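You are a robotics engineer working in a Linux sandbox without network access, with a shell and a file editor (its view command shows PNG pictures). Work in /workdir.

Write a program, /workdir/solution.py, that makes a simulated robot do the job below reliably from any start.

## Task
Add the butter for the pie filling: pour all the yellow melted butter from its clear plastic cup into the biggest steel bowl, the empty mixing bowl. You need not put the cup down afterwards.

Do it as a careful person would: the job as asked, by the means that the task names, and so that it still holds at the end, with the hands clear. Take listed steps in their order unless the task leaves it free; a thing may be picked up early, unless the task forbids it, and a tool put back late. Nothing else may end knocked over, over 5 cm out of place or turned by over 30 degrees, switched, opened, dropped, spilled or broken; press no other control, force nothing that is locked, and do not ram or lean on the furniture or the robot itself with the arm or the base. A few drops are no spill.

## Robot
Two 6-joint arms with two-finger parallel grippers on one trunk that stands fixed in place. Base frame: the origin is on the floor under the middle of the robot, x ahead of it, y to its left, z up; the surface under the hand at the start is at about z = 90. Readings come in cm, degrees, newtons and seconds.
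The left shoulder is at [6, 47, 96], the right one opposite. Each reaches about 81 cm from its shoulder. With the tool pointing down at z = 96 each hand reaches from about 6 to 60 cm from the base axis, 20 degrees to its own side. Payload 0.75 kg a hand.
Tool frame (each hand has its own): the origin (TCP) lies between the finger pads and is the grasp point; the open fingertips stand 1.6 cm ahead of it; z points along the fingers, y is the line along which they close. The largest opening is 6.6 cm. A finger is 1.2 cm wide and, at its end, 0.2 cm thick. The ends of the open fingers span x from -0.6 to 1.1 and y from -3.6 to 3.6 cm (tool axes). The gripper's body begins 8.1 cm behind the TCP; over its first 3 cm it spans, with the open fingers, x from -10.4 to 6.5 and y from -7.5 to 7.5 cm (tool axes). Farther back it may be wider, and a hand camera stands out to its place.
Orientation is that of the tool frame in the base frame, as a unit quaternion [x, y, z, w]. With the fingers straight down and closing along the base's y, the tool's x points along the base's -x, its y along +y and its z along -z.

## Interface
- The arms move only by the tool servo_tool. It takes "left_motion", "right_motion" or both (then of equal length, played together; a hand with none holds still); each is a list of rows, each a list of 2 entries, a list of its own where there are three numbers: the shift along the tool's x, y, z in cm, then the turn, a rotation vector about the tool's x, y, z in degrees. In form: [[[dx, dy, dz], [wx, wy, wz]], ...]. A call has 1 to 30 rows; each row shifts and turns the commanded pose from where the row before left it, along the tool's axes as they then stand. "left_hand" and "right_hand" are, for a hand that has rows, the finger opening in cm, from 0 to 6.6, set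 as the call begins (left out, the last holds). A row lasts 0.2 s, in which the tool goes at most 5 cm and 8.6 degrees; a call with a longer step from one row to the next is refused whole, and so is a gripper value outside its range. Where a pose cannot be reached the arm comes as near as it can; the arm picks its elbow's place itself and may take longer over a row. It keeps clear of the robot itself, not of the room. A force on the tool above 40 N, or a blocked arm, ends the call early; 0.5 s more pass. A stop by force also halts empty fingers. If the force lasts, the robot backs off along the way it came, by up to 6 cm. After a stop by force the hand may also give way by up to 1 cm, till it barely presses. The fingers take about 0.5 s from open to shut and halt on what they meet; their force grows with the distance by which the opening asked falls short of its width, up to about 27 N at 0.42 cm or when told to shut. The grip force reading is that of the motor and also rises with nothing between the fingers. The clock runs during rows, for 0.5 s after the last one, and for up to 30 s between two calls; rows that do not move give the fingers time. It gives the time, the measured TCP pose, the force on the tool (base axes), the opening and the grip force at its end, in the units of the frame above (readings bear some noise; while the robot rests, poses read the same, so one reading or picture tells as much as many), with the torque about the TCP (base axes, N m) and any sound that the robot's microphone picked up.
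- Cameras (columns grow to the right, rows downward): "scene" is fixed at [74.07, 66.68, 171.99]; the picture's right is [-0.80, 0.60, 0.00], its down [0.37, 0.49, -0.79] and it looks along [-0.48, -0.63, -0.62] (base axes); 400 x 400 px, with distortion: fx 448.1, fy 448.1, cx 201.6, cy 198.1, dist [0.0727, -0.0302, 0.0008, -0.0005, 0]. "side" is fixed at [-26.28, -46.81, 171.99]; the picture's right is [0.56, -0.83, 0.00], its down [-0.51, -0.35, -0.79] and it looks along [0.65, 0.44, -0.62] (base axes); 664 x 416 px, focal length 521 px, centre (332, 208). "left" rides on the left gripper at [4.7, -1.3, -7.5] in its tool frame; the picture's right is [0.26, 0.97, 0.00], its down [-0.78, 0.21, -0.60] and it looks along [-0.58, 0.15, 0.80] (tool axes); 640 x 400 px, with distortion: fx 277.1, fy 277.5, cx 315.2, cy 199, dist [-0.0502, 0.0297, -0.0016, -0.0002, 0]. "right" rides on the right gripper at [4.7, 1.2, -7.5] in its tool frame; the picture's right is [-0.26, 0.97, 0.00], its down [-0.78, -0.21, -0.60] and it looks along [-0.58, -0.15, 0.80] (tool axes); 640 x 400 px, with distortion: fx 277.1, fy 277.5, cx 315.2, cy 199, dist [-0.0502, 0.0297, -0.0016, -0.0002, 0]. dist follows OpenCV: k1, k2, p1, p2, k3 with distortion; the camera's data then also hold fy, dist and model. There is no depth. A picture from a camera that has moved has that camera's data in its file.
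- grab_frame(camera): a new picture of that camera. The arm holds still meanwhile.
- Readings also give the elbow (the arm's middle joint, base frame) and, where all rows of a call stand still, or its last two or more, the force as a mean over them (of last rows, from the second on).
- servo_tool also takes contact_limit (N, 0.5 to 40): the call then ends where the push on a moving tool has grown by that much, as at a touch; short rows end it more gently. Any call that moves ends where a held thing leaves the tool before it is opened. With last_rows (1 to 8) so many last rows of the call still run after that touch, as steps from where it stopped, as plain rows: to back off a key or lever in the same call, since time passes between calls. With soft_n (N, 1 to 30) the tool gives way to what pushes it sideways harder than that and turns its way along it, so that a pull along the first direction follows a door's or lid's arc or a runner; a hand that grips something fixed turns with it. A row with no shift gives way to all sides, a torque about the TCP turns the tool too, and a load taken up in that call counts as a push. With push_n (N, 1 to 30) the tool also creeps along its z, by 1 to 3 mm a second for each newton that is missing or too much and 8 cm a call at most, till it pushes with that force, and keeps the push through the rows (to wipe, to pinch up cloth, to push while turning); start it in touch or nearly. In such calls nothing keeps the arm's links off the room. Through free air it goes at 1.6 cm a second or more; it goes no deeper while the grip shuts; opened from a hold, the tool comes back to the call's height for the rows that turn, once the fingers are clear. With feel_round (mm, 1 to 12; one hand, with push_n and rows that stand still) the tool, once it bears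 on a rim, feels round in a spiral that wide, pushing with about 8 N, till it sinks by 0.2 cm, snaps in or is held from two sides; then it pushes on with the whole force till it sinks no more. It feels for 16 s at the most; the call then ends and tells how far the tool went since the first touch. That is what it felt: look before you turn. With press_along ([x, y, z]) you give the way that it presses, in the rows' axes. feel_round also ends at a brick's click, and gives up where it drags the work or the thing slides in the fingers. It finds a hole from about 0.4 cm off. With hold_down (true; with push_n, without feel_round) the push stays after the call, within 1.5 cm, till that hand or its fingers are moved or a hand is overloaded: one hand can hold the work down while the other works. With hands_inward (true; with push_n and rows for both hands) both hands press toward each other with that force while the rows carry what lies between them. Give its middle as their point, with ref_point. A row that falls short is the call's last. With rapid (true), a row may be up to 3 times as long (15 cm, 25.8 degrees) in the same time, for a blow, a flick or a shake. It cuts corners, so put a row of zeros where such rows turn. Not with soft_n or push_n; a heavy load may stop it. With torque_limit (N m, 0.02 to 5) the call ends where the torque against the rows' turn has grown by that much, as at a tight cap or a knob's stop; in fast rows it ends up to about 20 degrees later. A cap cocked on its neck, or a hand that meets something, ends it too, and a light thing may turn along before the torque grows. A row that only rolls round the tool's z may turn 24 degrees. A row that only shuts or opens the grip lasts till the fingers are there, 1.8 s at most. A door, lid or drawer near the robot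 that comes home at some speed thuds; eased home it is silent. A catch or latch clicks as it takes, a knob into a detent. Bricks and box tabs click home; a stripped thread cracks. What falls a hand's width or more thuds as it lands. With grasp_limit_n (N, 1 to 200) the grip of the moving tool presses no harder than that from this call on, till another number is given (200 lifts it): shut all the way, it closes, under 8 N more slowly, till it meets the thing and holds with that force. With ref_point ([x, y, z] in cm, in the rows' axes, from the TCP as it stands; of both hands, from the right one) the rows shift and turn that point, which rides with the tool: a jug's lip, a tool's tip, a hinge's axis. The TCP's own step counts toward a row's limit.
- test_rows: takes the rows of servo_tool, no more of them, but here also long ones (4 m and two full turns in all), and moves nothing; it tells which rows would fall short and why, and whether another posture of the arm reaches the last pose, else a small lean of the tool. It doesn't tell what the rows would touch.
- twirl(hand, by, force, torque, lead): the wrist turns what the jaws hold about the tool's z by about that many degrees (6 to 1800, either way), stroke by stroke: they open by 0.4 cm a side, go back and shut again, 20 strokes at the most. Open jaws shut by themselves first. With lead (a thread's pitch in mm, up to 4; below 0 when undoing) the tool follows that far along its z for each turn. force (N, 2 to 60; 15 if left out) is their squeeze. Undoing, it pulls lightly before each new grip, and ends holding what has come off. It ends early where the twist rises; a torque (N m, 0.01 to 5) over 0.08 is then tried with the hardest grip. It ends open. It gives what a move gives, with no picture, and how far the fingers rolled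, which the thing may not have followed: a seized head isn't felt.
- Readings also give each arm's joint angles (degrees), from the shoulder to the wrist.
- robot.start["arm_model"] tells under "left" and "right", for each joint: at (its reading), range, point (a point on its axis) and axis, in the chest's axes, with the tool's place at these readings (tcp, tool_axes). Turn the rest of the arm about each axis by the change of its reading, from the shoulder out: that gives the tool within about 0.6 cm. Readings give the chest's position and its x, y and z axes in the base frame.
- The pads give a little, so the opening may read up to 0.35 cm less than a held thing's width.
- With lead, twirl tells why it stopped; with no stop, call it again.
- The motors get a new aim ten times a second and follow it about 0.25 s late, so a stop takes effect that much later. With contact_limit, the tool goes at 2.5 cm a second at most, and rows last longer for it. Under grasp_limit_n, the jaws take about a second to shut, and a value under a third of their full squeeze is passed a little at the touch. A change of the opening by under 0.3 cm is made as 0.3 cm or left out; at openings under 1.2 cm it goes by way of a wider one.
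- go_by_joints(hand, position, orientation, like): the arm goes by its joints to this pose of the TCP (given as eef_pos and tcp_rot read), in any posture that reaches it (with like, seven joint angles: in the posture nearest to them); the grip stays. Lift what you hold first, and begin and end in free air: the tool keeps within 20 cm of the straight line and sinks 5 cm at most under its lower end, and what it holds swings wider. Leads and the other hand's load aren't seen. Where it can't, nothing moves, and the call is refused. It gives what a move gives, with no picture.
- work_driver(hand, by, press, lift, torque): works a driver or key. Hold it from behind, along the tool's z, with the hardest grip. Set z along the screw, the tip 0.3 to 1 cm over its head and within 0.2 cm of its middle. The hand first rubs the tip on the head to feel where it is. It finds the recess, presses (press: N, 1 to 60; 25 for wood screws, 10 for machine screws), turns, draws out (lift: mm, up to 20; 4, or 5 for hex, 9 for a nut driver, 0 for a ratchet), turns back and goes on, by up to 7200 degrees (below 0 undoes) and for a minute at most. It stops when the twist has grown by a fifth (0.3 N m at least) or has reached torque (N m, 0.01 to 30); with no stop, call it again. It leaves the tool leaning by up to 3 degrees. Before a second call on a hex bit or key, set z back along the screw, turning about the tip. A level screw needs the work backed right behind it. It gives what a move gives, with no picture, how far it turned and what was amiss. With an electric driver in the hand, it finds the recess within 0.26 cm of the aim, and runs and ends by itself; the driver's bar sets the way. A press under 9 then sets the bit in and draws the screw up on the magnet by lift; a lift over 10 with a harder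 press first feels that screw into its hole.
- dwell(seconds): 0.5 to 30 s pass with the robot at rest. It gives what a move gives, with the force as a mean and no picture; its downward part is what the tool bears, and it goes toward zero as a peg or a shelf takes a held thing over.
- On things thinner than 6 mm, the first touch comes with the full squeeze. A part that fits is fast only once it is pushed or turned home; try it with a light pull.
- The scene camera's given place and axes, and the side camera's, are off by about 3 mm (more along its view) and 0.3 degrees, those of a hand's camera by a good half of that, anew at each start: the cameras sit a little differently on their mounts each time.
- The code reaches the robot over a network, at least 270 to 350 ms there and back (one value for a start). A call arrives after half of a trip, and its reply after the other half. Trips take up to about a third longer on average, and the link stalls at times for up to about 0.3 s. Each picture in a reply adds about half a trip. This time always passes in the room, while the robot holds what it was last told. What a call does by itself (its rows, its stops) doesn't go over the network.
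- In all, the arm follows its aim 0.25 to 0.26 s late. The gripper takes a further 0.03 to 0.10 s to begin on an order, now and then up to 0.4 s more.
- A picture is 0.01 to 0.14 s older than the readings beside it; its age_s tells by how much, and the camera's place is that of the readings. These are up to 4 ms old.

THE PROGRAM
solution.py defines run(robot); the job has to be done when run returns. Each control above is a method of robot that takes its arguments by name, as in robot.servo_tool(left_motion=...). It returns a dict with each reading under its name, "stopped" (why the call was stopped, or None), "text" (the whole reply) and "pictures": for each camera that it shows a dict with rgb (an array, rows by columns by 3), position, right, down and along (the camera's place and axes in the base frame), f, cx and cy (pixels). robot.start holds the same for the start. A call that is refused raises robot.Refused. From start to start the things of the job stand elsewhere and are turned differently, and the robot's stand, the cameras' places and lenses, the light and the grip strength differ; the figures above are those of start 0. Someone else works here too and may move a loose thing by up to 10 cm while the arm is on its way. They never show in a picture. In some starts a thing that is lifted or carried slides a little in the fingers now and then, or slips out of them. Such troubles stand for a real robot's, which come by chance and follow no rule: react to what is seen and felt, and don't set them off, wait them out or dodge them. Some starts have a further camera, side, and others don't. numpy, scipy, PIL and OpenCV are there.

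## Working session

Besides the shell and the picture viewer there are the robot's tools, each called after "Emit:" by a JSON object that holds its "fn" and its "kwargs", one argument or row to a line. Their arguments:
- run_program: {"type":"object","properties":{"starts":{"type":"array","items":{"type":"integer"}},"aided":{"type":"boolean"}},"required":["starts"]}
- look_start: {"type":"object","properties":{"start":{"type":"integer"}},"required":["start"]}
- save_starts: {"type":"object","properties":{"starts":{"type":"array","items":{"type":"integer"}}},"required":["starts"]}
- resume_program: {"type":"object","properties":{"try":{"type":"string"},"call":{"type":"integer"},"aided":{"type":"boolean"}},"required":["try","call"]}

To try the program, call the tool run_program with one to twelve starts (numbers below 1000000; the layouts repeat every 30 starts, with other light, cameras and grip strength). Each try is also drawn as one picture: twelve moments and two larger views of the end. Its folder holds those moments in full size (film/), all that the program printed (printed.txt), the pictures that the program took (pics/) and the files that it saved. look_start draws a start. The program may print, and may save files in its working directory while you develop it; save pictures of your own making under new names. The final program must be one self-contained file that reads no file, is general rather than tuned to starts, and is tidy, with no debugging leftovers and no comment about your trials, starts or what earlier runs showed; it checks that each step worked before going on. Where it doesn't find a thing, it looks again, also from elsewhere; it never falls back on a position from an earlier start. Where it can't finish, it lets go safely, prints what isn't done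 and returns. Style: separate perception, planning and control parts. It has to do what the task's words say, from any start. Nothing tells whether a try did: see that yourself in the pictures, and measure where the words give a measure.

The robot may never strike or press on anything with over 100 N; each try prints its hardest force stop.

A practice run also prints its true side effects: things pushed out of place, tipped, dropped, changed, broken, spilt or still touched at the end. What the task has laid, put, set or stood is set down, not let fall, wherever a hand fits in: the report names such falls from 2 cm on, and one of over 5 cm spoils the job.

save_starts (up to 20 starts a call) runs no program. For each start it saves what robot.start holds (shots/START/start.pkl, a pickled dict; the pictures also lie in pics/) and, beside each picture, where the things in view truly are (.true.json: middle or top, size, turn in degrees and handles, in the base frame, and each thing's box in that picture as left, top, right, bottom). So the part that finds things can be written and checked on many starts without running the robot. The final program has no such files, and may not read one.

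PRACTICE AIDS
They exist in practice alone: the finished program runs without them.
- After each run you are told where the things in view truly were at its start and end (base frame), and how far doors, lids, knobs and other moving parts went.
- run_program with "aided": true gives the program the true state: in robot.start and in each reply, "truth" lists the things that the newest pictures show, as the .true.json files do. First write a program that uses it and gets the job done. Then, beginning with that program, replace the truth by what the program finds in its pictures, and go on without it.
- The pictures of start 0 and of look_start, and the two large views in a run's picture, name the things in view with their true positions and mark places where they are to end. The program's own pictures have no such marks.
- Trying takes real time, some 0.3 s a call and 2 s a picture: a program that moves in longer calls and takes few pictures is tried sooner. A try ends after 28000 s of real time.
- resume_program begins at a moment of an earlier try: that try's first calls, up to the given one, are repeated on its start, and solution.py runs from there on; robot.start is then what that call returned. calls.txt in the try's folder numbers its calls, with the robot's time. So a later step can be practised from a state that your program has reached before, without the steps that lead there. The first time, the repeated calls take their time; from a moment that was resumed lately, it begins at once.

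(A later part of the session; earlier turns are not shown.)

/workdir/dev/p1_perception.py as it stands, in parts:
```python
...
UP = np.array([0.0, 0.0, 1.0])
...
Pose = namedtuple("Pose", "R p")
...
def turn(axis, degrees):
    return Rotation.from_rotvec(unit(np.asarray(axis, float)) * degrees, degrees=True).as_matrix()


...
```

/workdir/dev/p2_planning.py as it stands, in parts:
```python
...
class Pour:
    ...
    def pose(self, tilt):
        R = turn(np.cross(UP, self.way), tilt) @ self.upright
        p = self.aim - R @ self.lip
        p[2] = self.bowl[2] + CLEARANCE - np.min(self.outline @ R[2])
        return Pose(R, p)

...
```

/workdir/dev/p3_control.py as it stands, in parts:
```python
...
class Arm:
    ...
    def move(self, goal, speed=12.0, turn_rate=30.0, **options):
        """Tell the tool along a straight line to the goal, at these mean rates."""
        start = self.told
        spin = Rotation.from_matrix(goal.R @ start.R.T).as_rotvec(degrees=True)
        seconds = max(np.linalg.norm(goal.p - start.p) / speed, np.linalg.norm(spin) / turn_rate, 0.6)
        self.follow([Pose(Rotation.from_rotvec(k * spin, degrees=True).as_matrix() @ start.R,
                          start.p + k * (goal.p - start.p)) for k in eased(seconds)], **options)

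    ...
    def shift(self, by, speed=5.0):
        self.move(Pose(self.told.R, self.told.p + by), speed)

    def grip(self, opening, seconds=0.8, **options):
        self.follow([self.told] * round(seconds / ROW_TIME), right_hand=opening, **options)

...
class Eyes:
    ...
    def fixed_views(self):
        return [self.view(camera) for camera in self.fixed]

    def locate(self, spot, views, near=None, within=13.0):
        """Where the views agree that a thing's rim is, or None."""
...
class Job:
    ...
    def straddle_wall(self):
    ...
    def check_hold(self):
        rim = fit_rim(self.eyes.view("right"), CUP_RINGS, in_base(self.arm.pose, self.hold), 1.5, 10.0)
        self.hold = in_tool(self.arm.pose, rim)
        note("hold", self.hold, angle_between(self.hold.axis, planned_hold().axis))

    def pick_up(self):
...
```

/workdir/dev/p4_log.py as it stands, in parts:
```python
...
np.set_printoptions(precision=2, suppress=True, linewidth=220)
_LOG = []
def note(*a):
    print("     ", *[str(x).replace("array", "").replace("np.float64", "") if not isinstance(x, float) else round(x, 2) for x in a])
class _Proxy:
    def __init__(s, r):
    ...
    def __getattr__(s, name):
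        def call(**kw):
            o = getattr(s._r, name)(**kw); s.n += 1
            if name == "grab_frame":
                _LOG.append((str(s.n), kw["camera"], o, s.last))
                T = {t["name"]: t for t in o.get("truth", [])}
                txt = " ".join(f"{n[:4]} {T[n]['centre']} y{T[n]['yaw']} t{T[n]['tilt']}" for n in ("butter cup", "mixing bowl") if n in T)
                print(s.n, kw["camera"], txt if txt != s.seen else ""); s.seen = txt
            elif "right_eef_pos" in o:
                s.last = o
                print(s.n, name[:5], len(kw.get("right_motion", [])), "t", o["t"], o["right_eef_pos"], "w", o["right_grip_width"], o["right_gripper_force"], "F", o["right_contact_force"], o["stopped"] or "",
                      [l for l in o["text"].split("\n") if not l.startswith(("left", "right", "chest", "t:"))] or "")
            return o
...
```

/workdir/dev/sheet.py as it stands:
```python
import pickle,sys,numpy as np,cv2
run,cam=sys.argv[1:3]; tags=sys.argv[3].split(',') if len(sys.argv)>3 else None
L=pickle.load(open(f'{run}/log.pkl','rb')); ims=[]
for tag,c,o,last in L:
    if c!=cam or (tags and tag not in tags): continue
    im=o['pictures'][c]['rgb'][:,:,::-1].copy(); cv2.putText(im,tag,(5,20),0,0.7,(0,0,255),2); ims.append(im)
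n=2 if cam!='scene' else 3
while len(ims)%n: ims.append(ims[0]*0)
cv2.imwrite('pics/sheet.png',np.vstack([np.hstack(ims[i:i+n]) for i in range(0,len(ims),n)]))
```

Emit:
{"fn": "run_program", "kwargs": {
  "starts": [2,3,4,5,6,7],
  "aided": true
}}

```text
start 2: the program ran to its end; ended at 75 s after 41 calls; force stops 0; side effects: none; picture: runs/004_start2/film.png
truly, at the start (base frame, cm): butter cup middle [40.6, -17.0, 93.8], turned 65.0 degrees; mixing bowl middle [38.0, 8.8, 95.5], turned 4.0 degrees
truly, at the end (base frame, cm): butter cup middle [41.9, -15.8, 93.8], turned 61.0 degrees; mixing bowl middle [38.0, 8.8, 95.5], turned 4.0 degrees; non-slip mat middle [78.6, -11.5, 90.1], turned -89.0 degrees; sugar cup middle [74.0, -50.2, 93.8], turned -90.0 degrees
.5] y79.0 t4 mixi [38.0, 8.8, 95.5] y4.0 t0
      hold Rim(centre=([-0.45,  5.17, -0.95]), axis=([-0.43,  0.08, -0.9 ]), score=0.26816415786743164) 9.75
19 scene 
20 side butt [40.7, 3.2, 108.5] y79.0 t5 mixi [38.0, 8.8, 95.5] y4.0 t0
      spot spot_bowl [(([ 37.6,   8.8, 100.7]), 0.76), (([ 38.2,   9.2, 100.7]), 0.48)]
21 servo 3 t 31.5 [42.85, -1.74, 109.38] w 0.3 18.6 F [20.6, 23.0, 11.0]  
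22 servo 15 t 35.5 [46.25, 3.06, 115.77] w 0.3 18.2 F [3.4, 4.1, 5.8]  
      tilt 38.0 miss 2.75 dz 2.64
23 right butt [44.5, 5.7, 111.3] y77.0 t38 mixi [38.0, 8.8, 95.5] y4.0 t0
      hold Rim(centre=([-0.41,  5.13, -0.82]), axis=([-0.44,  0.08, -0.89]), score=0.2675052583217621) 9.2
24 scene 
25 side 
      spot spot_bowl [(([ 38.2,   9.2, 100.7]), 0.67), (([ 37.6,   8.9, 100.7]), 0.66)]
26 servo 30 t 44.1 [41.51, 5.95, 114.37] w 0.27 17.9 F [1.6, 1.3, 5.2]  
      tilt 85 miss 0.08 dz 0.15
27 right butt [43.2, 8.7, 110.4] y83.0 t85 mixi [38.0, 8.8, 95.5] y4.0 t0
      hold Rim(centre=([-0.3 ,  5.2 , -1.26]), axis=([-0.47,  0.08, -0.88]), score=0.23969490826129913) 7.85
28 servo 15 t 48.8 [35.43, 6.49, 119.17] w 0.27 18.3 F [-2.8, -6.5, 2.7]  
      tilt 120.0 miss 0.17 dz -0.11
29 right butt [38.9, 9.2, 116.9] y89.0 t120 mixi [38.0, 8.8, 95.5] y4.0 t0
      hold Rim(centre=([-0.62,  4.96, -0.98]), axis=([-0.45,  0.08, -0.89]), score=0.2239319086074829) 8.95
30 dwell 0 t 53.4 [35.46, 6.49, 119.12] w 0.27 18.4 F [-1.5, -6.2, 3.2]  
31 right butt [39.0, 9.2, 116.9] y89.0 t120 mixi [38.0, 8.8, 95.5] y4.0 t0
      hold Rim(centre=([-0.57,  5.01, -0.99]), axis=([-0.45,  0.08, -0.89]), score=0.23729777336120605) 8.87
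32 servo 25 t 60.0 [41.86, -2.65, 111.13] w 0.24 17.2 F [-6.3, -4.7, -11.2]  
      tilt 0 miss 10.55 dz 2.0
33 servo 8 t 62.4 [44.43, -20.08, 111.71] w 0.24 17.5 F [14.3, 9.8, 7.0]  
34 right butt [41.9, -15.7, 109.7] y57.0 t10 mixi [38.0, 8.8, 95.5] y4.0 t0
      hold Rim(centre=([-0.25,  5.13, -0.96]), axis=([-0.41,  0.08, -0.91]), score=0.25339552760124207) 11.4
35 scene 
36 side 
      spot spot_bowl [(([ 37.6,   8.8, 100.7]), 0.75), (([ 38.2,   9.2, 100.7]), 0.49)]
37 servo 17 t 68.5 [44.17, -20.57, 96.77] w 0.24 17.3 F [0.4, -0.1, 9.0]  
38 servo 4 t 71.2 [44.2, -20.58, 96.77] w 3.54 0.1 F [4.6, 2.6, 2.9]  
39 servo 11 t 74.2 [39.95, -24.74, 103.21] w 3.54 0.1 F [9.6, 6.3, -1.3]  
40 scene butt [41.9, -15.8, 93.8] y61.0 t0 mixi [38.0, 8.8, 95.5] y4.0 t0
41 side 
      spot spot_bowl [(([ 37.6,   8.8, 100.7]), 0.76), (([ 38.2,   9.2, 100.7]), 0.67)]

start 3: the program ran to its end; ended at 78 s after 41 calls; force stops 0; side effects: none; picture: runs/004_start3/film.png
truly, at the start (base frame, cm): butter cup middle [42.3, -25.1, 93.8], turned 164.0 degrees; mixing bowl middle [39.4, 1.4, 95.5], turned -177.0 degrees
truly, at the end (base frame, cm): butter cup middle [43.7, -24.6, 93.8], turned 145.0 degrees; mixing bowl middle [39.4, 1.4, 95.5], turned -177.0 degrees; non-slip mat middle [78.6, -26.5, 90.1], turned -89.0 degrees
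 y-177.0 t0
      hold Rim(centre=([-0.72,  4.95, -1.11]), axis=([-0.5 ,  0.03, -0.87]), score=0.26482516527175903) 8.21
19 scene 
20 side 
      spot spot_bowl [(([ 39.2,   1.4, 100.7]), 0.83), (([ 39.9,   1.6, 100.7]), 0.8)]
21 servo 3 t 32.3 [48.17, -4.94, 110.0] w 0.47 17.7 F [4.4, 3.5, -1.0]  
22 servo 15 t 36.7 [49.81, -1.89, 113.43] w 0.45 19.8 F [15.6, 18.6, 5.0]  
      tilt 38.0 miss 0.56 dz 0.18
23 right butt [47.9, 0.9, 109.3] y-167.0 t37 mixi [39.4, 1.4, 95.5] y-177.0 t0
      hold Rim(centre=([-0.71,  4.94, -1.14]), axis=([-0.5 ,  0.03, -0.86]), score=0.28237879276275635) 7.63
24 scene 
25 side 
      spot spot_bowl [(([ 39.2,   1.4, 100.7]), 0.83), (([ 40. ,   1.7, 100.7]), 0.81)]
26 servo 30 t 45.5 [43.35, -0.71, 115.12] w 0.44 18.6 F [8.1, 13.9, 0.0]  
      tilt 85 miss 0.4 dz 0.86
27 right butt [44.9, 1.7, 110.7] y-117.0 t84 mixi [39.4, 1.4, 95.5] y-177.0 t0
      hold Rim(centre=([-0.73,  4.98, -1.16]), axis=([-0.49,  0.03, -0.87]), score=0.2569749355316162) 8.13
28 servo 15 t 50.1 [37.01, -0.11, 121.15] w 0.44 18.9 F [-0.1, 0.8, 5.4]  
      tilt 120.0 miss 0.16 dz 1.75
29 right butt [40.8, 2.1, 118.5] y-43.0 t119 mixi [39.4, 1.4, 95.5] y-177.0 t0
      hold Rim(centre=([-0.53,  4.93, -1.41]), axis=([-0.52,  0.04, -0.85]), score=0.1981569528579712) 6.65
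30 dwell 0 t 54.9 [37.05, -0.11, 121.02] w 0.43 18.5 F [0.5, 0.3, 3.3]  
31 right butt [40.9, 2.1, 118.3] y-43.0 t119 mixi [39.4, 1.4, 95.5] y-177.0 t0
      hold Rim(centre=([-0.53,  4.95, -1.42]), axis=([-0.52,  0.04, -0.85]), score=0.20246794819831848) 6.81
32 servo 25 t 61.9 [47.14, -5.69, 112.92] w 0.33 17.7 F [1.2, 1.2, 4.5]  
      tilt 0 miss 4.47 dz 3.77
33 servo 10 t 64.7 [44.83, -29.21, 111.98] w 0.29 18.9 F [13.2, 5.8, 5.8]  
34 right butt [43.7, -24.2, 110.3] y151.0 t13 mixi [39.4, 1.4, 95.5] y-177.0 t0
      hold Rim(centre=([-2.59,  4.13,  0.26]), axis=([-0.5 , -0.11, -0.86]), score=0.2631056606769562) 14.83
35 scene 
36 side butt [43.7, -24.3, 110.3] y151.0 t13 mixi [39.4, 1.4, 95.5] y-177.0 t0
      spot spot_bowl [(([ 39.2,   1.4, 100.7]), 0.9), (([ 40. ,   1.7, 100.7]), 0.83)]
37 servo 17 t 70.8 [44.57, -29.52, 96.36] w 0.29 19.3 F [1.0, 0.6, 7.0]  
38 servo 4 t 73.6 [44.56, -29.56, 96.33] w 3.48 0.0 F [-0.3, -0.9, -1.9]  
39 servo 11 t 76.6 [39.59, -32.81, 103.1] w 3.48 0.1 F [2.7, 2.2, -8.1]  
40 scene butt [43.7, -24.6, 93.8] y145.0 t0 mixi [39.4, 1.4, 95.5] y-177.0 t0
41 side 
      spot spot_bowl [(([ 39.2,   1.4, 100.7]), 0.93), (([ 40. ,   1.7, 100.7]), 0.83)]

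start 4: the program ran to its end; ended at 78 s after 41 calls; force stops 0; side effects: none; picture: runs/004_start4/film.png
truly, at the start (base frame, cm): butter cup middle [33.1, -18.4, 93.8], turned 162.0 degrees; mixing bowl middle [38.9, 6.6, 95.5], turned 100.0 degrees
truly, at the end (base frame, cm): butter cup middle [35.1, -18.1, 93.8], turned 132.0 degrees; mixing bowl middle [38.9, 6.6, 95.5], turned 100.0 degrees
6.6, 95.5] y100.0 t0
      hold Rim(centre=([-0.56,  5.16, -0.95]), axis=([-0.41,  0.11, -0.91]), score=0.2702957093715668) 10.75
19 scene 
20 side 
      spot spot_bowl [(([ 38.8,   6.2, 100.7]), 0.83), (([ 38.3,   7.3, 100.7]), 0.63)]
21 servo 3 t 33.6 [44.05, -3.35, 109.25] w 0.53 18.6 F [0.0, -3.0, -7.5]  
22 servo 15 t 37.5 [47.46, 1.38, 115.09] w 0.49 18.5 F [-11.5, -18.4, -8.0]  
      tilt 38.0 miss 1.43 dz 2.28
23 right butt [45.4, 4.8, 111.8] y160.0 t35 mixi [38.9, 6.6, 95.5] y100.0 t0
      hold Rim(centre=([-0.61,  5.05, -0.89]), axis=([-0.41,  0.1 , -0.91]), score=0.3169043958187103) 10.81
24 scene 
25 side 
      spot spot_bowl [(([ 38.9,   6.3, 100.7]), 0.86), (([ 38.3,   7.3, 100.7]), 0.63)]
26 servo 30 t 46.6 [42.51, 3.6, 113.0] w 0.46 18.8 F [6.4, 9.8, -0.6]  
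      tilt 85 miss 0.15 dz -1.17
27 right butt [43.4, 6.9, 109.3] y114.0 t84 mixi [38.9, 6.6, 95.5] y100.0 t0
      hold Rim(centre=([-0.69,  5.08, -0.82]), axis=([-0.38,  0.09, -0.92]), score=0.2527616322040558) 12.97
28 servo 15 t 51.4 [36.53, 4.08, 120.88] w 0.43 19.5 F [0.6, 0.4, 3.9]  
      tilt 120.0 miss 0.26 dz 1.6
29 right butt [39.3, 7.3, 118.5] y20.0 t119 mixi [38.9, 6.6, 95.5] y100.0 t0
      hold Rim(centre=([-1.93,  4.79, -0.49]), axis=([-0.28, -0.08, -0.96]), score=0.17967186868190765) 22.69
30 dwell 0 t 56.2 [36.56, 4.08, 120.82] w 0.43 18.6 F [-2.0, -3.5, 3.2]  
31 right butt [39.3, 7.3, 118.4] y20.0 t119 mixi [38.9, 6.6, 95.5] y100.0 t0
      hold Rim(centre=([-3.11,  4.26, -0.02]), axis=([-0.24, -0.2 , -0.95]), score=0.1750040054321289) 28.62
32 servo 25 t 63.0 [43.1, -4.15, 111.1] w 0.4 17.7 F [-3.1, -3.2, -7.7]  
      tilt 0 miss 8.91 dz 2.14
33 servo 8 t 65.5 [36.32, -21.42, 111.86] w 0.36 18.8 F [10.3, 8.1, 7.4]  
34 right butt [34.1, -16.7, 110.5] y146.0 t21 mixi [38.9, 6.6, 95.5] y100.0 t0
      hold Rim(centre=([-2.84,  4.58,  0.7 ]), axis=([-0.33, -0.06, -0.94]), score=0.279376745223999) 19.21
35 scene 
36 side butt [34.1, -16.8, 110.5] y146.0 t21 mixi [38.9, 6.6, 95.5] y100.0 t0
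      spot spot_bowl [(([ 38.8,   6.2, 100.7]), 0.84), (([ 38.3,   7.1, 100.7]), 0.68)]
37 servo 18 t 72.1 [36.67, -21.91, 95.86] w 0.4 19.7 F [2.0, -0.6, 12.9]  
38 servo 4 t 74.0 [36.37, -21.94, 95.1] w 3.5 0.0 F [-3.0, -3.6, 1.4]  
39 servo 10 t 76.9 [32.05, -26.01, 102.06] w 3.5 0.0 F [2.6, 2.1, -9.8]  
40 scene butt [35.1, -18.1, 93.8] y132.0 t0 mixi [38.9, 6.6, 95.5] y100.0 t0
41 side 
      spot spot_bowl [(([ 38.8,   6.2, 100.7]), 0.84), (([ 38.2,   7.3, 100.7]), 0.68)]

start 5: the program ran to its end; ended at 80 s after 41 calls; force stops 0; side effects: none; picture: runs/004_start5/film.png
truly, at the start (base frame, cm): butter cup middle [48.6, -38.6, 93.8], turned -86.0 degrees; mixing bowl middle [40.4, 5.3, 95.5], turned 174.0 degrees
truly, at the end (base frame, cm): butter cup middle [49.6, -38.8, 93.8], turned -93.0 degrees; mixing bowl middle [40.4, 5.3, 95.5], turned 174.0 degrees; sugar cup middle [74.0, -60.2, 93.8], turned -90.0 degrees; syrup bowl middle [60.8, -81.2, 92.4], turned -90.0 degrees; non-slip mat middle [78.6, -21.5, 90.1], turned -89.0 degrees
, 5.3, 95.5] y174.0 t0
      hold Rim(centre=([-0.63,  4.68, -1.32]), axis=([-0.52,  0.06, -0.85]), score=0.2523336410522461) 5.66
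19 scene 
20 side 
      spot spot_bowl [(([ 40.7,   5. , 100.7]), 0.81), (([ 40.7,   5.7, 100.7]), 0.72)]
21 servo 3 t 34.0 [47.05, -3.04, 110.81] w 0.34 19.3 F [-21.3, -23.0, -16.8]  
22 servo 15 t 37.9 [50.56, 1.62, 115.45] w 0.34 19.8 F [5.2, 6.9, 8.5]  
      tilt 38.0 miss 0.13 dz 2.61
23 right butt [48.7, 3.7, 111.0] y-53.0 t41 mixi [40.4, 5.3, 95.5] y174.0 t0
      hold Rim(centre=([-0.42,  4.85, -1.42]), axis=([-0.53,  0.07, -0.85]), score=0.23754513263702393) 4.9
24 scene butt [48.7, 3.7, 110.9] y-53.0 t41 mixi [40.4, 5.3, 95.5] y174.0 t0
25 side 
      spot spot_bowl [(([ 40.8,   5.7, 100.7]), 0.8), (([ 40.7,   5. , 100.7]), 0.8)]
26 servo 30 t 46.6 [44.8, 3.16, 112.75] w 0.31 18.7 F [8.7, 17.8, 0.1]  
      tilt 85 miss 0.39 dz -1.75
27 right butt [46.4, 5.1, 108.8] y-98.0 t89 mixi [40.4, 5.3, 95.5] y174.0 t0
      hold Rim(centre=([-0.64,  4.69, -1.23]), axis=([-0.51,  0.06, -0.86]), score=0.2543105483055115) 6.54
28 servo 15 t 51.5 [38.71, 3.93, 120.27] w 0.31 18.4 F [-0.8, 0.7, 0.0]  
      tilt 120.0 miss 0.29 dz 0.86
29 right butt [42.0, 5.9, 118.0] y-136.0 t124 mixi [40.4, 5.3, 95.5] y174.0 t0
      hold Rim(centre=([-0.55,  4.76, -1.43]), axis=([-0.52,  0.07, -0.85]), score=0.19529244303703308) 5.15
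30 dwell 0 t 56.2 [38.67, 3.93, 120.28] w 0.31 18.5 F [0.7, 4.3, 1.1]  
31 right butt [42.0, 5.8, 118.0] y-136.0 t124 mixi [40.4, 5.3, 95.5] y174.0 t0
      hold Rim(centre=([-0.43,  4.87, -1.48]), axis=([-0.53,  0.07, -0.84]), score=0.18824967741966248) 5.03
32 servo 25 t 62.9 [46.63, -3.23, 110.86] w 0.31 18.3 F [-1.8, -0.1, -5.5]  
      tilt 0 miss 6.7 dz 2.0
33 servo 17 t 67.2 [50.66, -44.16, 111.99] w 0.31 18.5 F [12.8, 0.1, 5.3]  
34 right butt [49.8, -39.2, 110.3] y-94.0 t4 mixi [40.4, 5.3, 95.5] y174.0 t0
      hold Rim(centre=([-1.05,  4.49, -0.85]), axis=([-0.53,  0.03, -0.85]), score=0.27607589960098267) 7.05
35 scene 
36 side 
      spot spot_bowl [(([ 40.7,   5.7, 100.7]), 0.91), (([ 40.8,   5. , 100.7]), 0.83)]
37 servo 18 t 73.6 [50.52, -44.3, 96.23] w 0.31 18.7 F [3.0, -1.4, 7.5]  
38 servo 4 t 75.5 [50.48, -44.26, 96.09] w 3.5 0.0 F [2.5, -1.1, 6.3]  
39 servo 11 t 78.5 [44.86, -46.14, 102.87] w 3.5 0.0 F [5.1, -0.3, -6.2]  
40 scene butt [49.6, -38.8, 93.8] y-93.0 t0 mixi [40.4, 5.3, 95.5] y174.0 t0
41 side 
      spot spot_bowl [(([ 40.7,   5.7, 100.7]), 0.92), (([ 40.7,   5. , 100.7]), 0.83)]

start 6: the program ran to its end; ended at 80 s after 41 calls; force stops 0; side effects: none; picture: runs/004_start6/film.png
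truly, at the start (base frame, cm): butter cup middle [39.0, -34.2, 93.8], turned 121.0 degrees; mixing bowl middle [39.9, 8.3, 95.5], turned 177.0 degrees
truly, at the end (base frame, cm): butter cup middle [39.6, -34.2, 93.8], turned 113.0 degrees; mixing bowl middle [39.9, 8.3, 95.5], turned 177.0 degrees
), axis=([-0.46,  0.04, -0.89]), score=0.30494818091392517) 9.4
19 scene 
20 side 
      spot spot_bowl [(([ 39.9,   7.9, 100.7]), 0.84), (([ 39.2,   7.9, 100.7]), 0.75)]
21 servo 4 t 34.0 [44.29, -2.41, 110.7] w 0.29 18.0 F [-4.5, -5.3, -3.4]  
22 servo 15 t 37.9 [48.04, 2.21, 115.08] w 0.29 18.1 F [-15.2, -25.4, -12.8]  
      tilt 38.0 miss 2.9 dz 2.31
23 right butt [46.3, 4.3, 110.9] y154.0 t37 mixi [39.9, 8.3, 95.5] y177.0 t0
      hold Rim(centre=([-0.5 ,  4.82, -1.58]), axis=([-0.44,  0.07, -0.89]), score=0.30679360032081604) 9.53
24 scene butt [46.3, 4.4, 110.9] y154.0 t37 mixi [39.9, 8.3, 95.5] y177.0 t0
25 side 
      spot spot_bowl [(([ 39.9,   8. , 100.7]), 0.81), (([ 39.3,   7.9, 100.7]), 0.69)]
26 servo 30 t 46.8 [43.74, 5.68, 113.69] w 0.28 17.6 F [6.2, 9.8, 3.2]  
      tilt 85 miss 0.25 dz -0.47
27 right butt [45.7, 7.6, 109.7] y97.0 t86 mixi [39.9, 8.3, 95.5] y177.0 t0
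      hold Rim(centre=([-0.37,  4.97, -1.74]), axis=([-0.46,  0.07, -0.89]), score=0.2974039316177368) 8.57
28 servo 15 t 51.6 [37.54, 6.3, 120.18] w 0.28 16.9 F [-3.4, -8.8, 2.9]  
      tilt 120.0 miss 0.24 dz 0.86
29 right butt [41.3, 8.2, 117.8] y24.0 t121 mixi [39.9, 8.3, 95.5] y177.0 t0
      hold Rim(centre=([-0.52,  4.81, -1.55]), axis=([-0.45,  0.05, -0.89]), score=0.2788107097148895) 9.35
30 dwell 0 t 56.4 [37.59, 6.3, 120.13] w 0.28 17.3 F [-4.0, -5.6, 2.5]  
31 right butt [41.3, 8.2, 117.7] y24.0 t121 mixi [39.9, 8.3, 95.5] y177.0 t0
      hold Rim(centre=([-0.54,  4.79, -1.58]), axis=([-0.45,  0.06, -0.89]), score=0.2873023450374603) 9.35
32 servo 25 t 63.2 [43.67, -2.73, 110.35] w 0.28 17.6 F [6.6, 9.3, -0.7]  
      tilt 0 miss 9.86 dz 1.54
33 servo 15 t 67.0 [40.82, -39.01, 112.48] w 0.28 17.5 F [14.5, 4.1, 8.3]  
34 right butt [40.0, -34.3, 110.9] y115.0 t6 mixi [39.9, 8.3, 95.5] y177.0 t0
      hold Rim(centre=([-0.53,  4.74, -1.5 ]), axis=([-0.46,  0.05, -0.89]), score=0.32199591398239136) 9.11
35 scene butt [40.0, -34.3, 110.8] y115.0 t6 mixi [39.9, 8.3, 95.5] y177.0 t0
36 side 
      spot spot_bowl [(([ 40. ,   8. , 100.7]), 1.0), (([ 39.3,   8. , 100.7]), 0.83)]
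37 servo 18 t 73.5 [40.46, -39.06, 95.97] w 0.28 17.8 F [0.5, 0.2, 8.8]  
38 servo 4 t 75.4 [40.46, -39.16, 95.87] w 3.49 0.1 F [-1.4, -2.2, 4.9]  
39 servo 11 t 78.5 [34.73, -41.16, 102.81] w 3.49 0.1 F [3.3, 2.1, -10.8]  
40 scene butt [39.6, -34.2, 93.8] y113.0 t0 mixi [39.9, 8.3, 95.5] y177.0 t0
41 side 
      spot spot_bowl [(([ 40. ,   8. , 100.7]), 1.0), (([ 39.2,   7.9, 100.7]), 0.83)]

start 7: the program crashed; ended at 42 s after 26 calls; force stops 1, the hardest at 40 N; side effects: none; picture: runs/004_start7/film.png
truly, at the start (base frame, cm): butter cup middle [36.6, -25.6, 93.8], turned 32.0 degrees; mixing bowl middle [43.1, 6.5, 95.5], turned 101.0 degrees
truly, at the end (base frame, cm): butter cup middle [50.6, 3.2, 108.5], turned 39.0 degrees; mixing bowl middle [43.1, 6.5, 95.5], turned 101.0 degrees; rubber spatula middle [87.8, 9.9, 92.0], turned -179.0 degrees; non-slip mat middle [83.6, -16.5, 90.1], turned -89.0 degrees; cutting board middle [88.3, -13.6, 90.8], turned -88.0 degrees
] y101.0 t0
15 side 
      spot spot_bowl [(([ 43.3,   5.8, 100.7]), 0.98), (([ 42.9,   7.3, 100.7]), 0.63)]
16 servo 10 t 25.3 [39.59, -29.34, 109.74] w 0.33 22.7 F [1.0, -0.1, -11.1]  
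17 servo 15 t 29.1 [47.79, -3.84, 110.65] w 0.26 22.2 F [-24.2, -23.3, -17.8]  
18 right butt [44.6, -0.9, 108.5] y42.0 t8 mixi [43.1, 6.5, 95.5] y101.0 t0
      hold Rim(centre=([-0.02,  4.98, -0.35]), axis=([-0.41,  0.19, -0.89]), score=0.23491887748241425) 10.61
19 scene 
20 side 
      spot spot_bowl [(([ 43.3,   5.8, 100.7]), 0.84), (([ 42.7,   7. , 100.7]), 0.61)]
21 servo 5 t 33.1 [46.72, -5.0, 109.89] w 0.26 21.4 F [20.5, 21.0, 11.9]  
22 servo 15 t 37.1 [50.57, -0.37, 115.06] w 0.26 22.0 F [-17.1, -24.0, -13.6]  
      tilt 38.0 miss 2.19 dz 2.28
23 right butt [50.1, 2.6, 110.9] y38.0 t36 mixi [43.1, 6.5, 95.5] y101.0 t0
      hold Rim(centre=([-0.86,  4.79, -0.12]), axis=([-0.35,  0.08, -0.93]), score=0.26741576194763184) 14.61
24 scene butt [50.1, 2.6, 111.0] y38.0 t36 mixi [43.1, 6.5, 95.5] y101.0 t0
25 side 
      spot spot_bowl [(([ 43.4,   5.8, 100.7]), 0.85), (([ 43. ,   7.2, 100.7]), 0.62)]
26 servo 30 t 41.4 [50.85, 0.41, 112.83] w 0.26 22.0 F [-17.4, -24.2, -14.2] stopped in row 7 (right hand): the force on the tool passed its limit at 40 N (the readings are from after the stop); the commanded pose is now the measured one ['stops so far: 1, the hardest at 40 N', 'stopped in row 7 (right hand): the force on the tool passed its limit at 40 N (the readings are from after the stop); the commanded pose is now the measured one']
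Traceback (most recent call last):
  File "solution.py", line 527, in run
    _run(_Proxy(robot))
    ~~~~^^^^^^^^^^^^^^^
  File "solution.py", line 498, in run
    Job(robot).do()
    ~~~~~~~~~~~~~^^
  File "solution.py", line 399, in do
    self.pour()
    ~~~~~~~~~^^
  File "solution.py", line 478, in pour
    self.tilt(pour, FLOW_TILT, 85, 6.0)
    ~~~~~~~~~^^^^^^^^^^^^^^^^^^^^^^^^^^
  File "solution.py", line 453, in tilt
    arm.follow(poses)
    ~~~~~~~~~~^^^^^^^
  File "solution.py", line 329, in follow
    raise Halted(reply["stopped"])
<run_path>.Halted: stopped in row 7 (right hand): the force on the tool passed its limit at 40 N (the readings are from after the stop); the commanded pose is now the measured one
```

```bash
cd /workdir; for s in 2 3 4 5 6 7; do echo "== $s"; sed -n '1,/^18 /p' runs/004_start$s/printed.txt | grep -E "see|off|hold|right|^1[12] servo" | sed -E 's/Rim\(centre=//; s/mixi.*//; s/(score=0\...)[0-9]*/\1/; s/F \[.*//; s/[()]//g; s/  +/ /g' ; done; python3 dev/sheet.py runs/004_start4 right 4,6,9,13,31,34
```

```text
== 2
4 right 
 see [ 40.32, -16.76, 97.62], axis=[-0.01, -0.03, 1. ], score=0.81 [ 40.24 -17.02 97.44]
6 right 
 see [ 40.58, -16.97, 97.72], axis=[ 0.01, -0.03, 1. ], score=0.57 [ 40.6 -17.05 97.54]
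9 right 
 see [ 40.45, -17.1 , 97.75], axis=[-0.01, -0.02, 1. ], score=0.31 [ 40.47 -17.07 97.72]
 off [ 0.17 0.08 -0.05]
11 servo 8 t 17.9 [43.97, -20.84, 95.98] w 0.39 21.2 
12 servo 8 t 20.3 [44.02, -20.68, 98.82] w 0.39 22.0 
13 right butt [40.9, -16.6, 97.0] y61.0 t5 
 hold [-0.49, 5.05, -1.15], axis=[-0.55, 0.08, -0.83], score=0.32 3.76
18 right butt [40.7, 3.2, 108.5] y79.0 t4 
== 3
4 right 
 see [ 42.02, -25.26, 97.23], axis=[-0. , 0.01, 1. ], score=0.73 [ 41.97 -25.12 97.26]
6 right 
 see [ 41.87, -25.36, 97.43], axis=[-0.01, 0.02, 1. ], score=0.53 [ 41.85 -25.32 97.52]
9 right 
 see [ 42.06, -25.38, 97.49], axis=[0., 0., 1.], score=0.32 [ 42.06 -25.39 97.48]
 off [-0.22 -0.25 0.04]
11 servo 8 t 17.5 [44.53, -29.57, 95.92] w 0.53 19.7 
12 servo 8 t 20.0 [44.47, -29.61, 98.92] w 0.53 18.7 
13 right butt [42.4, -24.9, 97.3] y162.0 t5 
 hold [-0.43, 4.92, -1.48], axis=[-0.56, 0.04, -0.83], score=0.28 5.83
18 right butt [45.6, -0.4, 109.0] y-173.0 t3 
== 4
4 right 
 see [ 33.1 , -18.34, 96.82], axis=[-0.03, 0.02, 1. ], score=0.77 [ 32.77 -18.07 96.82]
6 right 
 see [ 32.8 , -18.59, 96.64], axis=[-0.04, 0.04, 1. ], score=0.53 [ 32.68 -18.49 96.89]
9 right 
 see [ 32.77, -18.63, 96.7 ], axis=[-0.06, 0.05, 1. ], score=0.34 [ 32.87 -18.71 97.05]
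 off [-0.1 -0.28 -0.13]
11 servo 8 t 18.9 [36.31, -21.9, 95.1] w 0.76 26.7 
12 servo 8 t 21.4 [36.19, -21.85, 97.98] w 0.59 21.6 
13 right butt [33.0, -18.0, 96.8] y160.0 t2 
 hold [-0.38, 5.02, -1.29], axis=[-0.49, 0.12, -0.86], score=0.34 5.4
18 right butt [41.7, 1.7, 109.6] y163.0 t3 
== 5
4 right 
 see [ 48.73, -38.48, 97.67], axis=[ 0.01, -0.09, 1. ], score=0.77 [ 48.83 -39.37 97.59]
6 right 
 see [ 49.27, -39.1 , 97.97], axis=[ 0.01, -0.08, 1. ], score=0.56 [ 49.28 -39.3 97.55]
9 right 
 see [ 49.32, -39.21, 97.96], axis=[-0.02, -0.09, 1. ], score=0.29 [ 49.36 -39.02 97.49]
 off [-0.32 0.27 -0.07]
11 servo 8 t 17.8 [50.11, -44.2, 95.76] w 0.34 19.4 
12 servo 8 t 20.3 [50.14, -44.35, 98.6] w 0.34 20.1 
13 right butt [49.2, -39.2, 97.1] y-92.0 t5 
 hold [-0.7 , 4.68, -1.35], axis=[-0.52, 0.05, -0.85], score=0.30 6.38
18 right butt [43.1, -0.9, 108.3] y-44.0 t6 
== 6
4 right 
 see [ 38.92, -33.95, 97.87], axis=[-0.04, 0.02, 1. ], score=0.92 [ 38.5 -33.75 97.66]
6 right 
 see [ 38.83, -34.54, 97.59], axis=[-0.04, 0.02, 1. ], score=0.60 [ 38.7 -34.45 97.66]
9 right 
 see [ 39.37, -34.68, 98.93], axis=[0.01, 0.01, 1. ], score=0.29 [ 39.34 -34.71 98.96]
 off [-1.89 -0.24 -0.9 ]
11 servo 8 t 17.7 [40.23, -39.14, 95.76] w 0.29 18.1 
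12 servo 8 t 20.2 [40.16, -39.24, 98.78] w 0.29 18.2 
13 right butt [39.2, -34.3, 97.3] y116.0 t6 
 hold [-0.64, 4.52, -0.81], axis=[-0.52, 0.13, -0.85], score=0.28 3.56
18 right butt [42.1, 1.8, 109.5] y148.0 t4 
== 7
4 right 
 see [ 37.05, -25.49, 97.88], axis=[-0.05, 0.03, 1. ], score=0.91 [ 36.59 -25.21 97.76]
6 right 
 see [ 36.73, -25.33, 97.42], axis=[-0.05, 0.03, 1. ], score=0.52 [ 36.54 -25.21 97.63]
9 right 
 see [ 36.41, -25.08, 97.38], axis=[-0.06, 0.02, 1. ], score=0.27 [ 36.51 -25.11 97.68]
 off [ 0.03 0.21 -0.11]
11 servo 8 t 17.7 [39.45, -29.48, 95.72] w 0.49 21.7 
12 servo 8 t 20.2 [39.17, -29.48, 98.48] w 0.43 22.1 
13 right butt [36.8, -25.8, 96.8] y28.0 t2 
 hold [-0.68, 4.86, -1.29], axis=[-0.5 , 0.11, -0.86], score=0.33 4.81
18 right butt [44.6, -0.9, 108.5] y42.0 t8 
```

View /workdir/pics/sheet.png

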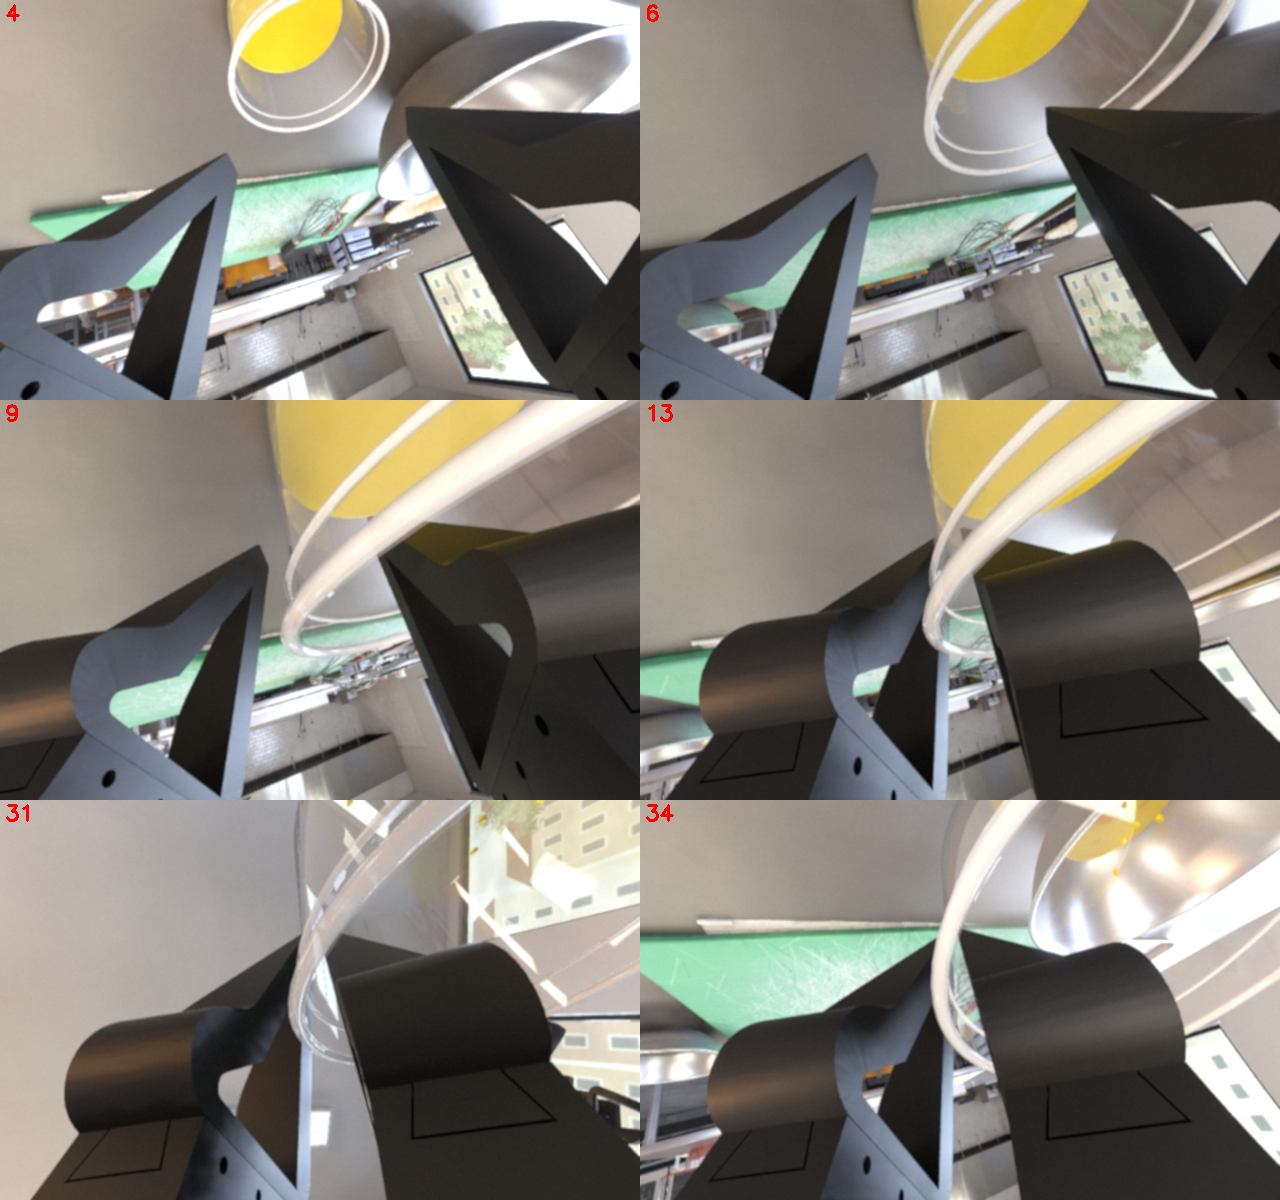

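```bash
cd /workdir; python3 - <<'E'
s=open('dev/p4_log.py').read()
s=s.replace('_LOG = []\n','_LOG = []\n_out = open("trace.txt", "w")\ndef _pr(*a): print(*a, file=_out, flush=True)\n').replace('    print("     "','    _pr("     "').replace('print(s.n,','_pr(s.n,')
s=s.replace("s.seen = txt","s.seen = txt; s.T = T")
open('dev/p4_log.py','w').write(s)
E
cat > dev/exp3.py <<'E'

def run(robot):
    global SLANT, PINCH, GRIP_FORCE
    job=Job(robot); arm=job.arm
    for SLANT,depth,ahead,GRIP_FORCE in VARIANTS:
        PINCH=np.array([ahead,-5.25+.14*depth,-depth])
        job.cup=job.eyes.locate(spot_cup,job.eyes.fixed_views())
        if not job.straddle_wall(): print('no'); continue
        job.pick_up(); up=arm.told; out=f'{SLANT} {depth} {GRIP_FORCE}:'
        def rec():
            h=job.hold; t=robot.T['butter cup']
            return f" | w{arm.opening:.2f} d{h.centre@h.axis:.1f} z{t['centre'][2]-arm.pose.p[2]:.1f} t{t['tilt']}"
        out+=rec()
        for i in range(3):
            a=Pose(turn(UP,10)@up.R,up.p+[0,0,12]); b=Pose(turn(UP,-20)@up.R,up.p+[6,-16,10])
            arm.move(a,9); arm.move(b,12); arm.move(up,12); job.check_hold(); out+=rec()
        print(out)
        arm.move(job.pinched_at,4); arm.grip(3.5); arm.shift(-12*arm.told.R[:,2])
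VARIANTS=[(15,2.2,.3,22),(35,1.7,.6,22),(35,1.7,.6,6),(25,2.2,.6,22),(35,2.2,.9,40)]
E
cat dev/p1_perception.py dev/p2_planning.py dev/p3_control.py dev/exp3.py dev/p4_log.py > solution.py
```

```text
(no output)
```

Emit:
{"fn": "run_program", "kwargs": {
  "starts": [4,6,7],
  "aided": true
}}

```text
start 4: the program ran to its end; ended at 271 s after 140 calls; force stops 0; side effects: none; picture: runs/005_start4/film.png
truly, at the start (base frame, cm): butter cup middle [33.1, -18.4, 93.8], turned 162.0 degrees; mixing bowl middle [38.9, 6.6, 95.5], turned 100.0 degrees
truly, at the end (base frame, cm): butter cup middle [37.0, -15.6, 93.8], turned 91.0 degrees; mixing bowl middle [38.9, 6.6, 95.5], turned 100.0 degrees
15 2.2 22: | w0.23 d2.0 z-0.7 t2 | w0.23 d1.8 z-0.7 t1 | w0.23 d0.5 z-1.9 t4 | w0.23 d0.2 z-2.2 t4
35 1.7 22: | w0.66 d1.7 z-1.4 t1 | w0.59 d1.7 z-1.5 t5 | w0.56 d1.4 z-1.5 t6 | w0.56 d1.3 z-1.6 t6
35 1.7 6: | w0.79 d2.3 z-0.7 t3 | w0.33 d2.0 z-0.8 t14 | w0.33 d1.8 z-0.7 t14 | w0.30 d1.7 z-0.9 t17
25 2.2 22: | w0.40 d2.6 z0.0 t8 | w0.36 d2.4 z0.0 t9 | w0.26 d2.4 z-0.3 t10 | w0.26 d2.2 z-0.4 t12
35 2.2 40: | w0.76 d2.6 z-0.2 t5 | w0.69 d2.8 z-0.1 t8 | w0.63 d3.0 z0.1 t11 | w0.63 d3.1 z0.2 t12

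start 6: the program ran to its end; ended at 267 s after 140 calls; force stops 0; side effects: none; picture: runs/005_start6/film.png
truly, at the start (base frame, cm): butter cup middle [39.0, -34.2, 93.8], turned 121.0 degrees; mixing bowl middle [39.9, 8.3, 95.5], turned 177.0 degrees
truly, at the end (base frame, cm): butter cup middle [40.6, -34.0, 93.8], turned 107.0 degrees; mixing bowl middle [39.9, 8.3, 95.5], turned 177.0 degrees
15 2.2 22: | w0.29 d2.1 z-1.1 t4 | w0.29 d1.8 z-1.1 t4 | w0.29 d1.8 z-1.0 t4 | w0.29 d1.6 z-1.1 t4
35 1.7 22: | w0.52 d1.4 z-2.3 t2 | w0.52 d1.3 z-2.3 t1 | w0.52 d1.3 z-2.3 t1 | w0.52 d1.3 z-2.3 t1
35 1.7 6: | w0.62 d1.7 z-2.0 t1 | w0.62 d1.8 z-2.0 t0 | w0.62 d1.6 z-2.1 t0 | w0.60 d1.6 z-2.0 t0
25 2.2 22: | w0.48 d2.1 z-1.0 t3 | w0.48 d2.2 z-1.1 t2 | w0.48 d2.2 z-1.0 t3 | w0.48 d2.1 z-1.0 t3
35 2.2 40: | w0.64 d2.4 z-1.5 t3 | w0.63 d1.8 z-1.5 t4 | w0.63 d1.6 z-1.5 t4 | w0.62 d1.1 z-1.5 t4

start 7: the program crashed; ended at 129 s after 70 calls; force stops 0; side effects: none; picture: runs/005_start7/film.png
truly, at the start (base frame, cm): butter cup middle [36.6, -25.6, 93.8], turned 32.0 degrees; mixing bowl middle [43.1, 6.5, 95.5], turned 101.0 degrees
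truly, at the end (base frame, cm): butter cup middle [38.5, -25.7, 93.8], turned 10.0 degrees; mixing bowl middle [43.1, 6.5, 95.5], turned 101.0 degrees
15 2.2 22: | w0.23 d2.2 z-0.6 t5 | w0.23 d2.1 z-0.7 t3 | w0.23 d2.2 z-0.7 t4 | w0.23 d2.2 z-0.9 t3
35 1.7 22: | w0.58 d1.9 z-1.7 t1 | w0.53 d1.9 z-1.9 t6 | w0.53 d1.8 z-2.1 t6 | w0.48 d1.8 z-2.0 t10
Traceback (most recent call last):
  File "solution.py", line 548, in run
    _run(_Proxy(robot))
    ~~~~^^^^^^^^^^^^^^^
  File "solution.py", line 514, in run
    arm.move(a,9); arm.move(b,12); arm.move(up,12); job.check_hold(); out+=rec()
    ~~~~~~~~^^^^^
  File "solution.py", line 336, in move
    self.follow([Pose(Rotation.from_rotvec(k * spin, degrees=True).as_matrix() @ start.R,
    ~~~~~~~~~~~^^^^^^^^^^^^^^^^^^^^^^^^^^^^^^^^^^^^^^^^^^^^^^^^^^^^^^^^^^^^^^^^^^^^^^^^^^
  File "solution.py", line 329, in follow
    raise Halted(reply["stopped"])
<run_path>.Halted: stopped in row 7 (right hand): the held thing left the tool; the commanded pose is now the measured one
```

```bash
cd /workdir; tail -22 runs/005_start7/trace.txt | sed -E 's/Rim\(centre=//; s/mixi.*//; s/(score=0\...)[0-9]*/\1/; s/[()]//g; s/  +/ /g' | cut -c1-250; echo; sed -n '1,/^29 /p' runs/005_start4/trace.txt | grep -E "servo|hold|right b" | tail -19| sed -E 's/Rim\(centre=//; s/mixi.*//; s/(score=0\...)[0-9]*/\1/; s/[()]//g; s/  +/ /g; s/F \[.*//'; tail -5 runs/005_start7/calls.txt | cut -c1-200
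```

```text
55 servo 4 t 102.4 [40.23, -29.16, 96.1] w 3.48 0.0 F [1.0, 0.2, 5.9] 
56 servo 12 t 105.7 [34.12, -33.17, 104.21] w 3.48 0.1 F [2.0, 2.0, -10.5] 
57 scene butt [38.8, -25.1, 93.8] y15.0 t0 
58 side 
 spot spot_cup [[ 38.8, -25.9, 97.4], 0.8, [ 39.1, -26.1, 97.4], 0.38]
59 servo 3 t 108.4 [32.98, -30.48, 106.48] w 6.58 0.0 F [-0.1, -0.8, -9.4] 
60 right 
 see [ 39.27, -24.9 , 97.77], axis=[-0.05, 0.01, 1. ], score=0.91 [ 38.81 -24.78 97.53]
61 servo 8 t 111.8 [38.98, -30.68, 101.72] w 6.58 0.1 F [-0.2, 1.3, 8.7] 
62 right 
 see [ 39.21, -24.79, 97.33], axis=[-0.04, 0.02, 1. ], score=0.51 [ 39.05 -24.72 97.41]
63 servo 8 t 115.3 [41.08, -29.61, 96.36] w 3.98 0.0 F [-6.0, -3.4, 3.4] 
64 servo 3 t 116.7 [41.57, -29.1, 95.38] w 3.98 0.0 F [-12.6, -5.9, -0.4] 
65 right 
 see [ 40.94, -25.87, 98.09], axis=[-0.02, 0.06, 1. ], score=0.28 [ 40.99 -26.05 98.29]
 off [-1.98 -1.75 -0.26]
66 servo 4 t 119.5 [41.67, -29.05, 95.44] w 1.98 0.2 F [-11.0, -5.7, 0.9] 
67 servo 8 t 122.8 [41.77, -28.87, 95.6] w 0.38 7.1 F [-8.1, -2.7, 1.2] 
68 servo 8 t 125.2 [41.81, -28.87, 98.43] w 0.36 6.0 F [0.5, 1.2, -12.2] 
69 right butt [39.7, -24.9, 97.1] y3.0 t7 
 hold [-0.89, 4.82, -1.47], axis=[-0.46, 0.07, -0.89], score=0.29 8.59
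70 servo 7 t 128.8 [41.98, -28.7, 110.62] w 0.0 7.2 F [0.7, -0.5, 1.8] stopped in row 7 right hand: the held thing left the tool; the commanded pose is now the measured one ['stopped in row 7 right hand: the held thing left the tool; the commanded po

 hold [-0.76, 5. , -1.42], axis=[-0.23, 0.08, -0.97], score=0.32 3.69
14 servo 7 t 24.3 [35.89, -22.09, 110.1] w 0.23 20.6 
15 servo 8 t 26.9 [41.74, -37.95, 108.56] w 0.23 19.9 
16 servo 9 t 29.5 [35.84, -22.5, 99.3] w 0.23 20.3 
17 right butt [33.1, -18.4, 98.6] y161.0 t1 
 hold [-0.79, 5.05, -1.27], axis=[-0.2 , 0.09, -0.98], score=0.27 4.53
18 servo 7 t 32.8 [35.51, -22.08, 110.09] w 0.23 19.9 
19 servo 8 t 35.3 [41.97, -37.96, 108.39] w 0.23 20.4 
20 servo 9 t 37.9 [35.88, -22.23, 99.15] w 0.23 19.8 
21 right butt [33.1, -17.9, 97.3] y160.0 t4 
 hold [-0.68, 5.05, -0.09], axis=[-0.22, 0.05, -0.98], score=0.31 5.51
22 servo 7 t 41.3 [35.65, -22.09, 110.06] w 0.23 20.1 
23 servo 8 t 43.8 [41.78, -37.95, 108.22] w 0.23 19.8 
24 servo 9 t 46.4 [35.7, -22.41, 99.27] w 0.23 20.1 
25 right butt [32.9, -18.1, 97.1] y160.0 t4 
 hold [-0.49, 5.02, 0.21], axis=[-0.21, 0.07, -0.98], score=0.31 5.14
26 servo 6 t 49.4 [36.06, -22.04, 95.9] w 0.23 19.9 
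27 servo 4 t 51.4 [35.88, -22.16, 94.71] w 3.53 0.1 
28 servo 12 t 54.7 [33.95, -25.26, 104.83] w 3.53 0.1 
66 119.5 s servo_tool
67 122.8 s servo_tool
68 125.2 s servo_tool
69 125.5 s grab_frame
70 128.8 s servo_tool
```

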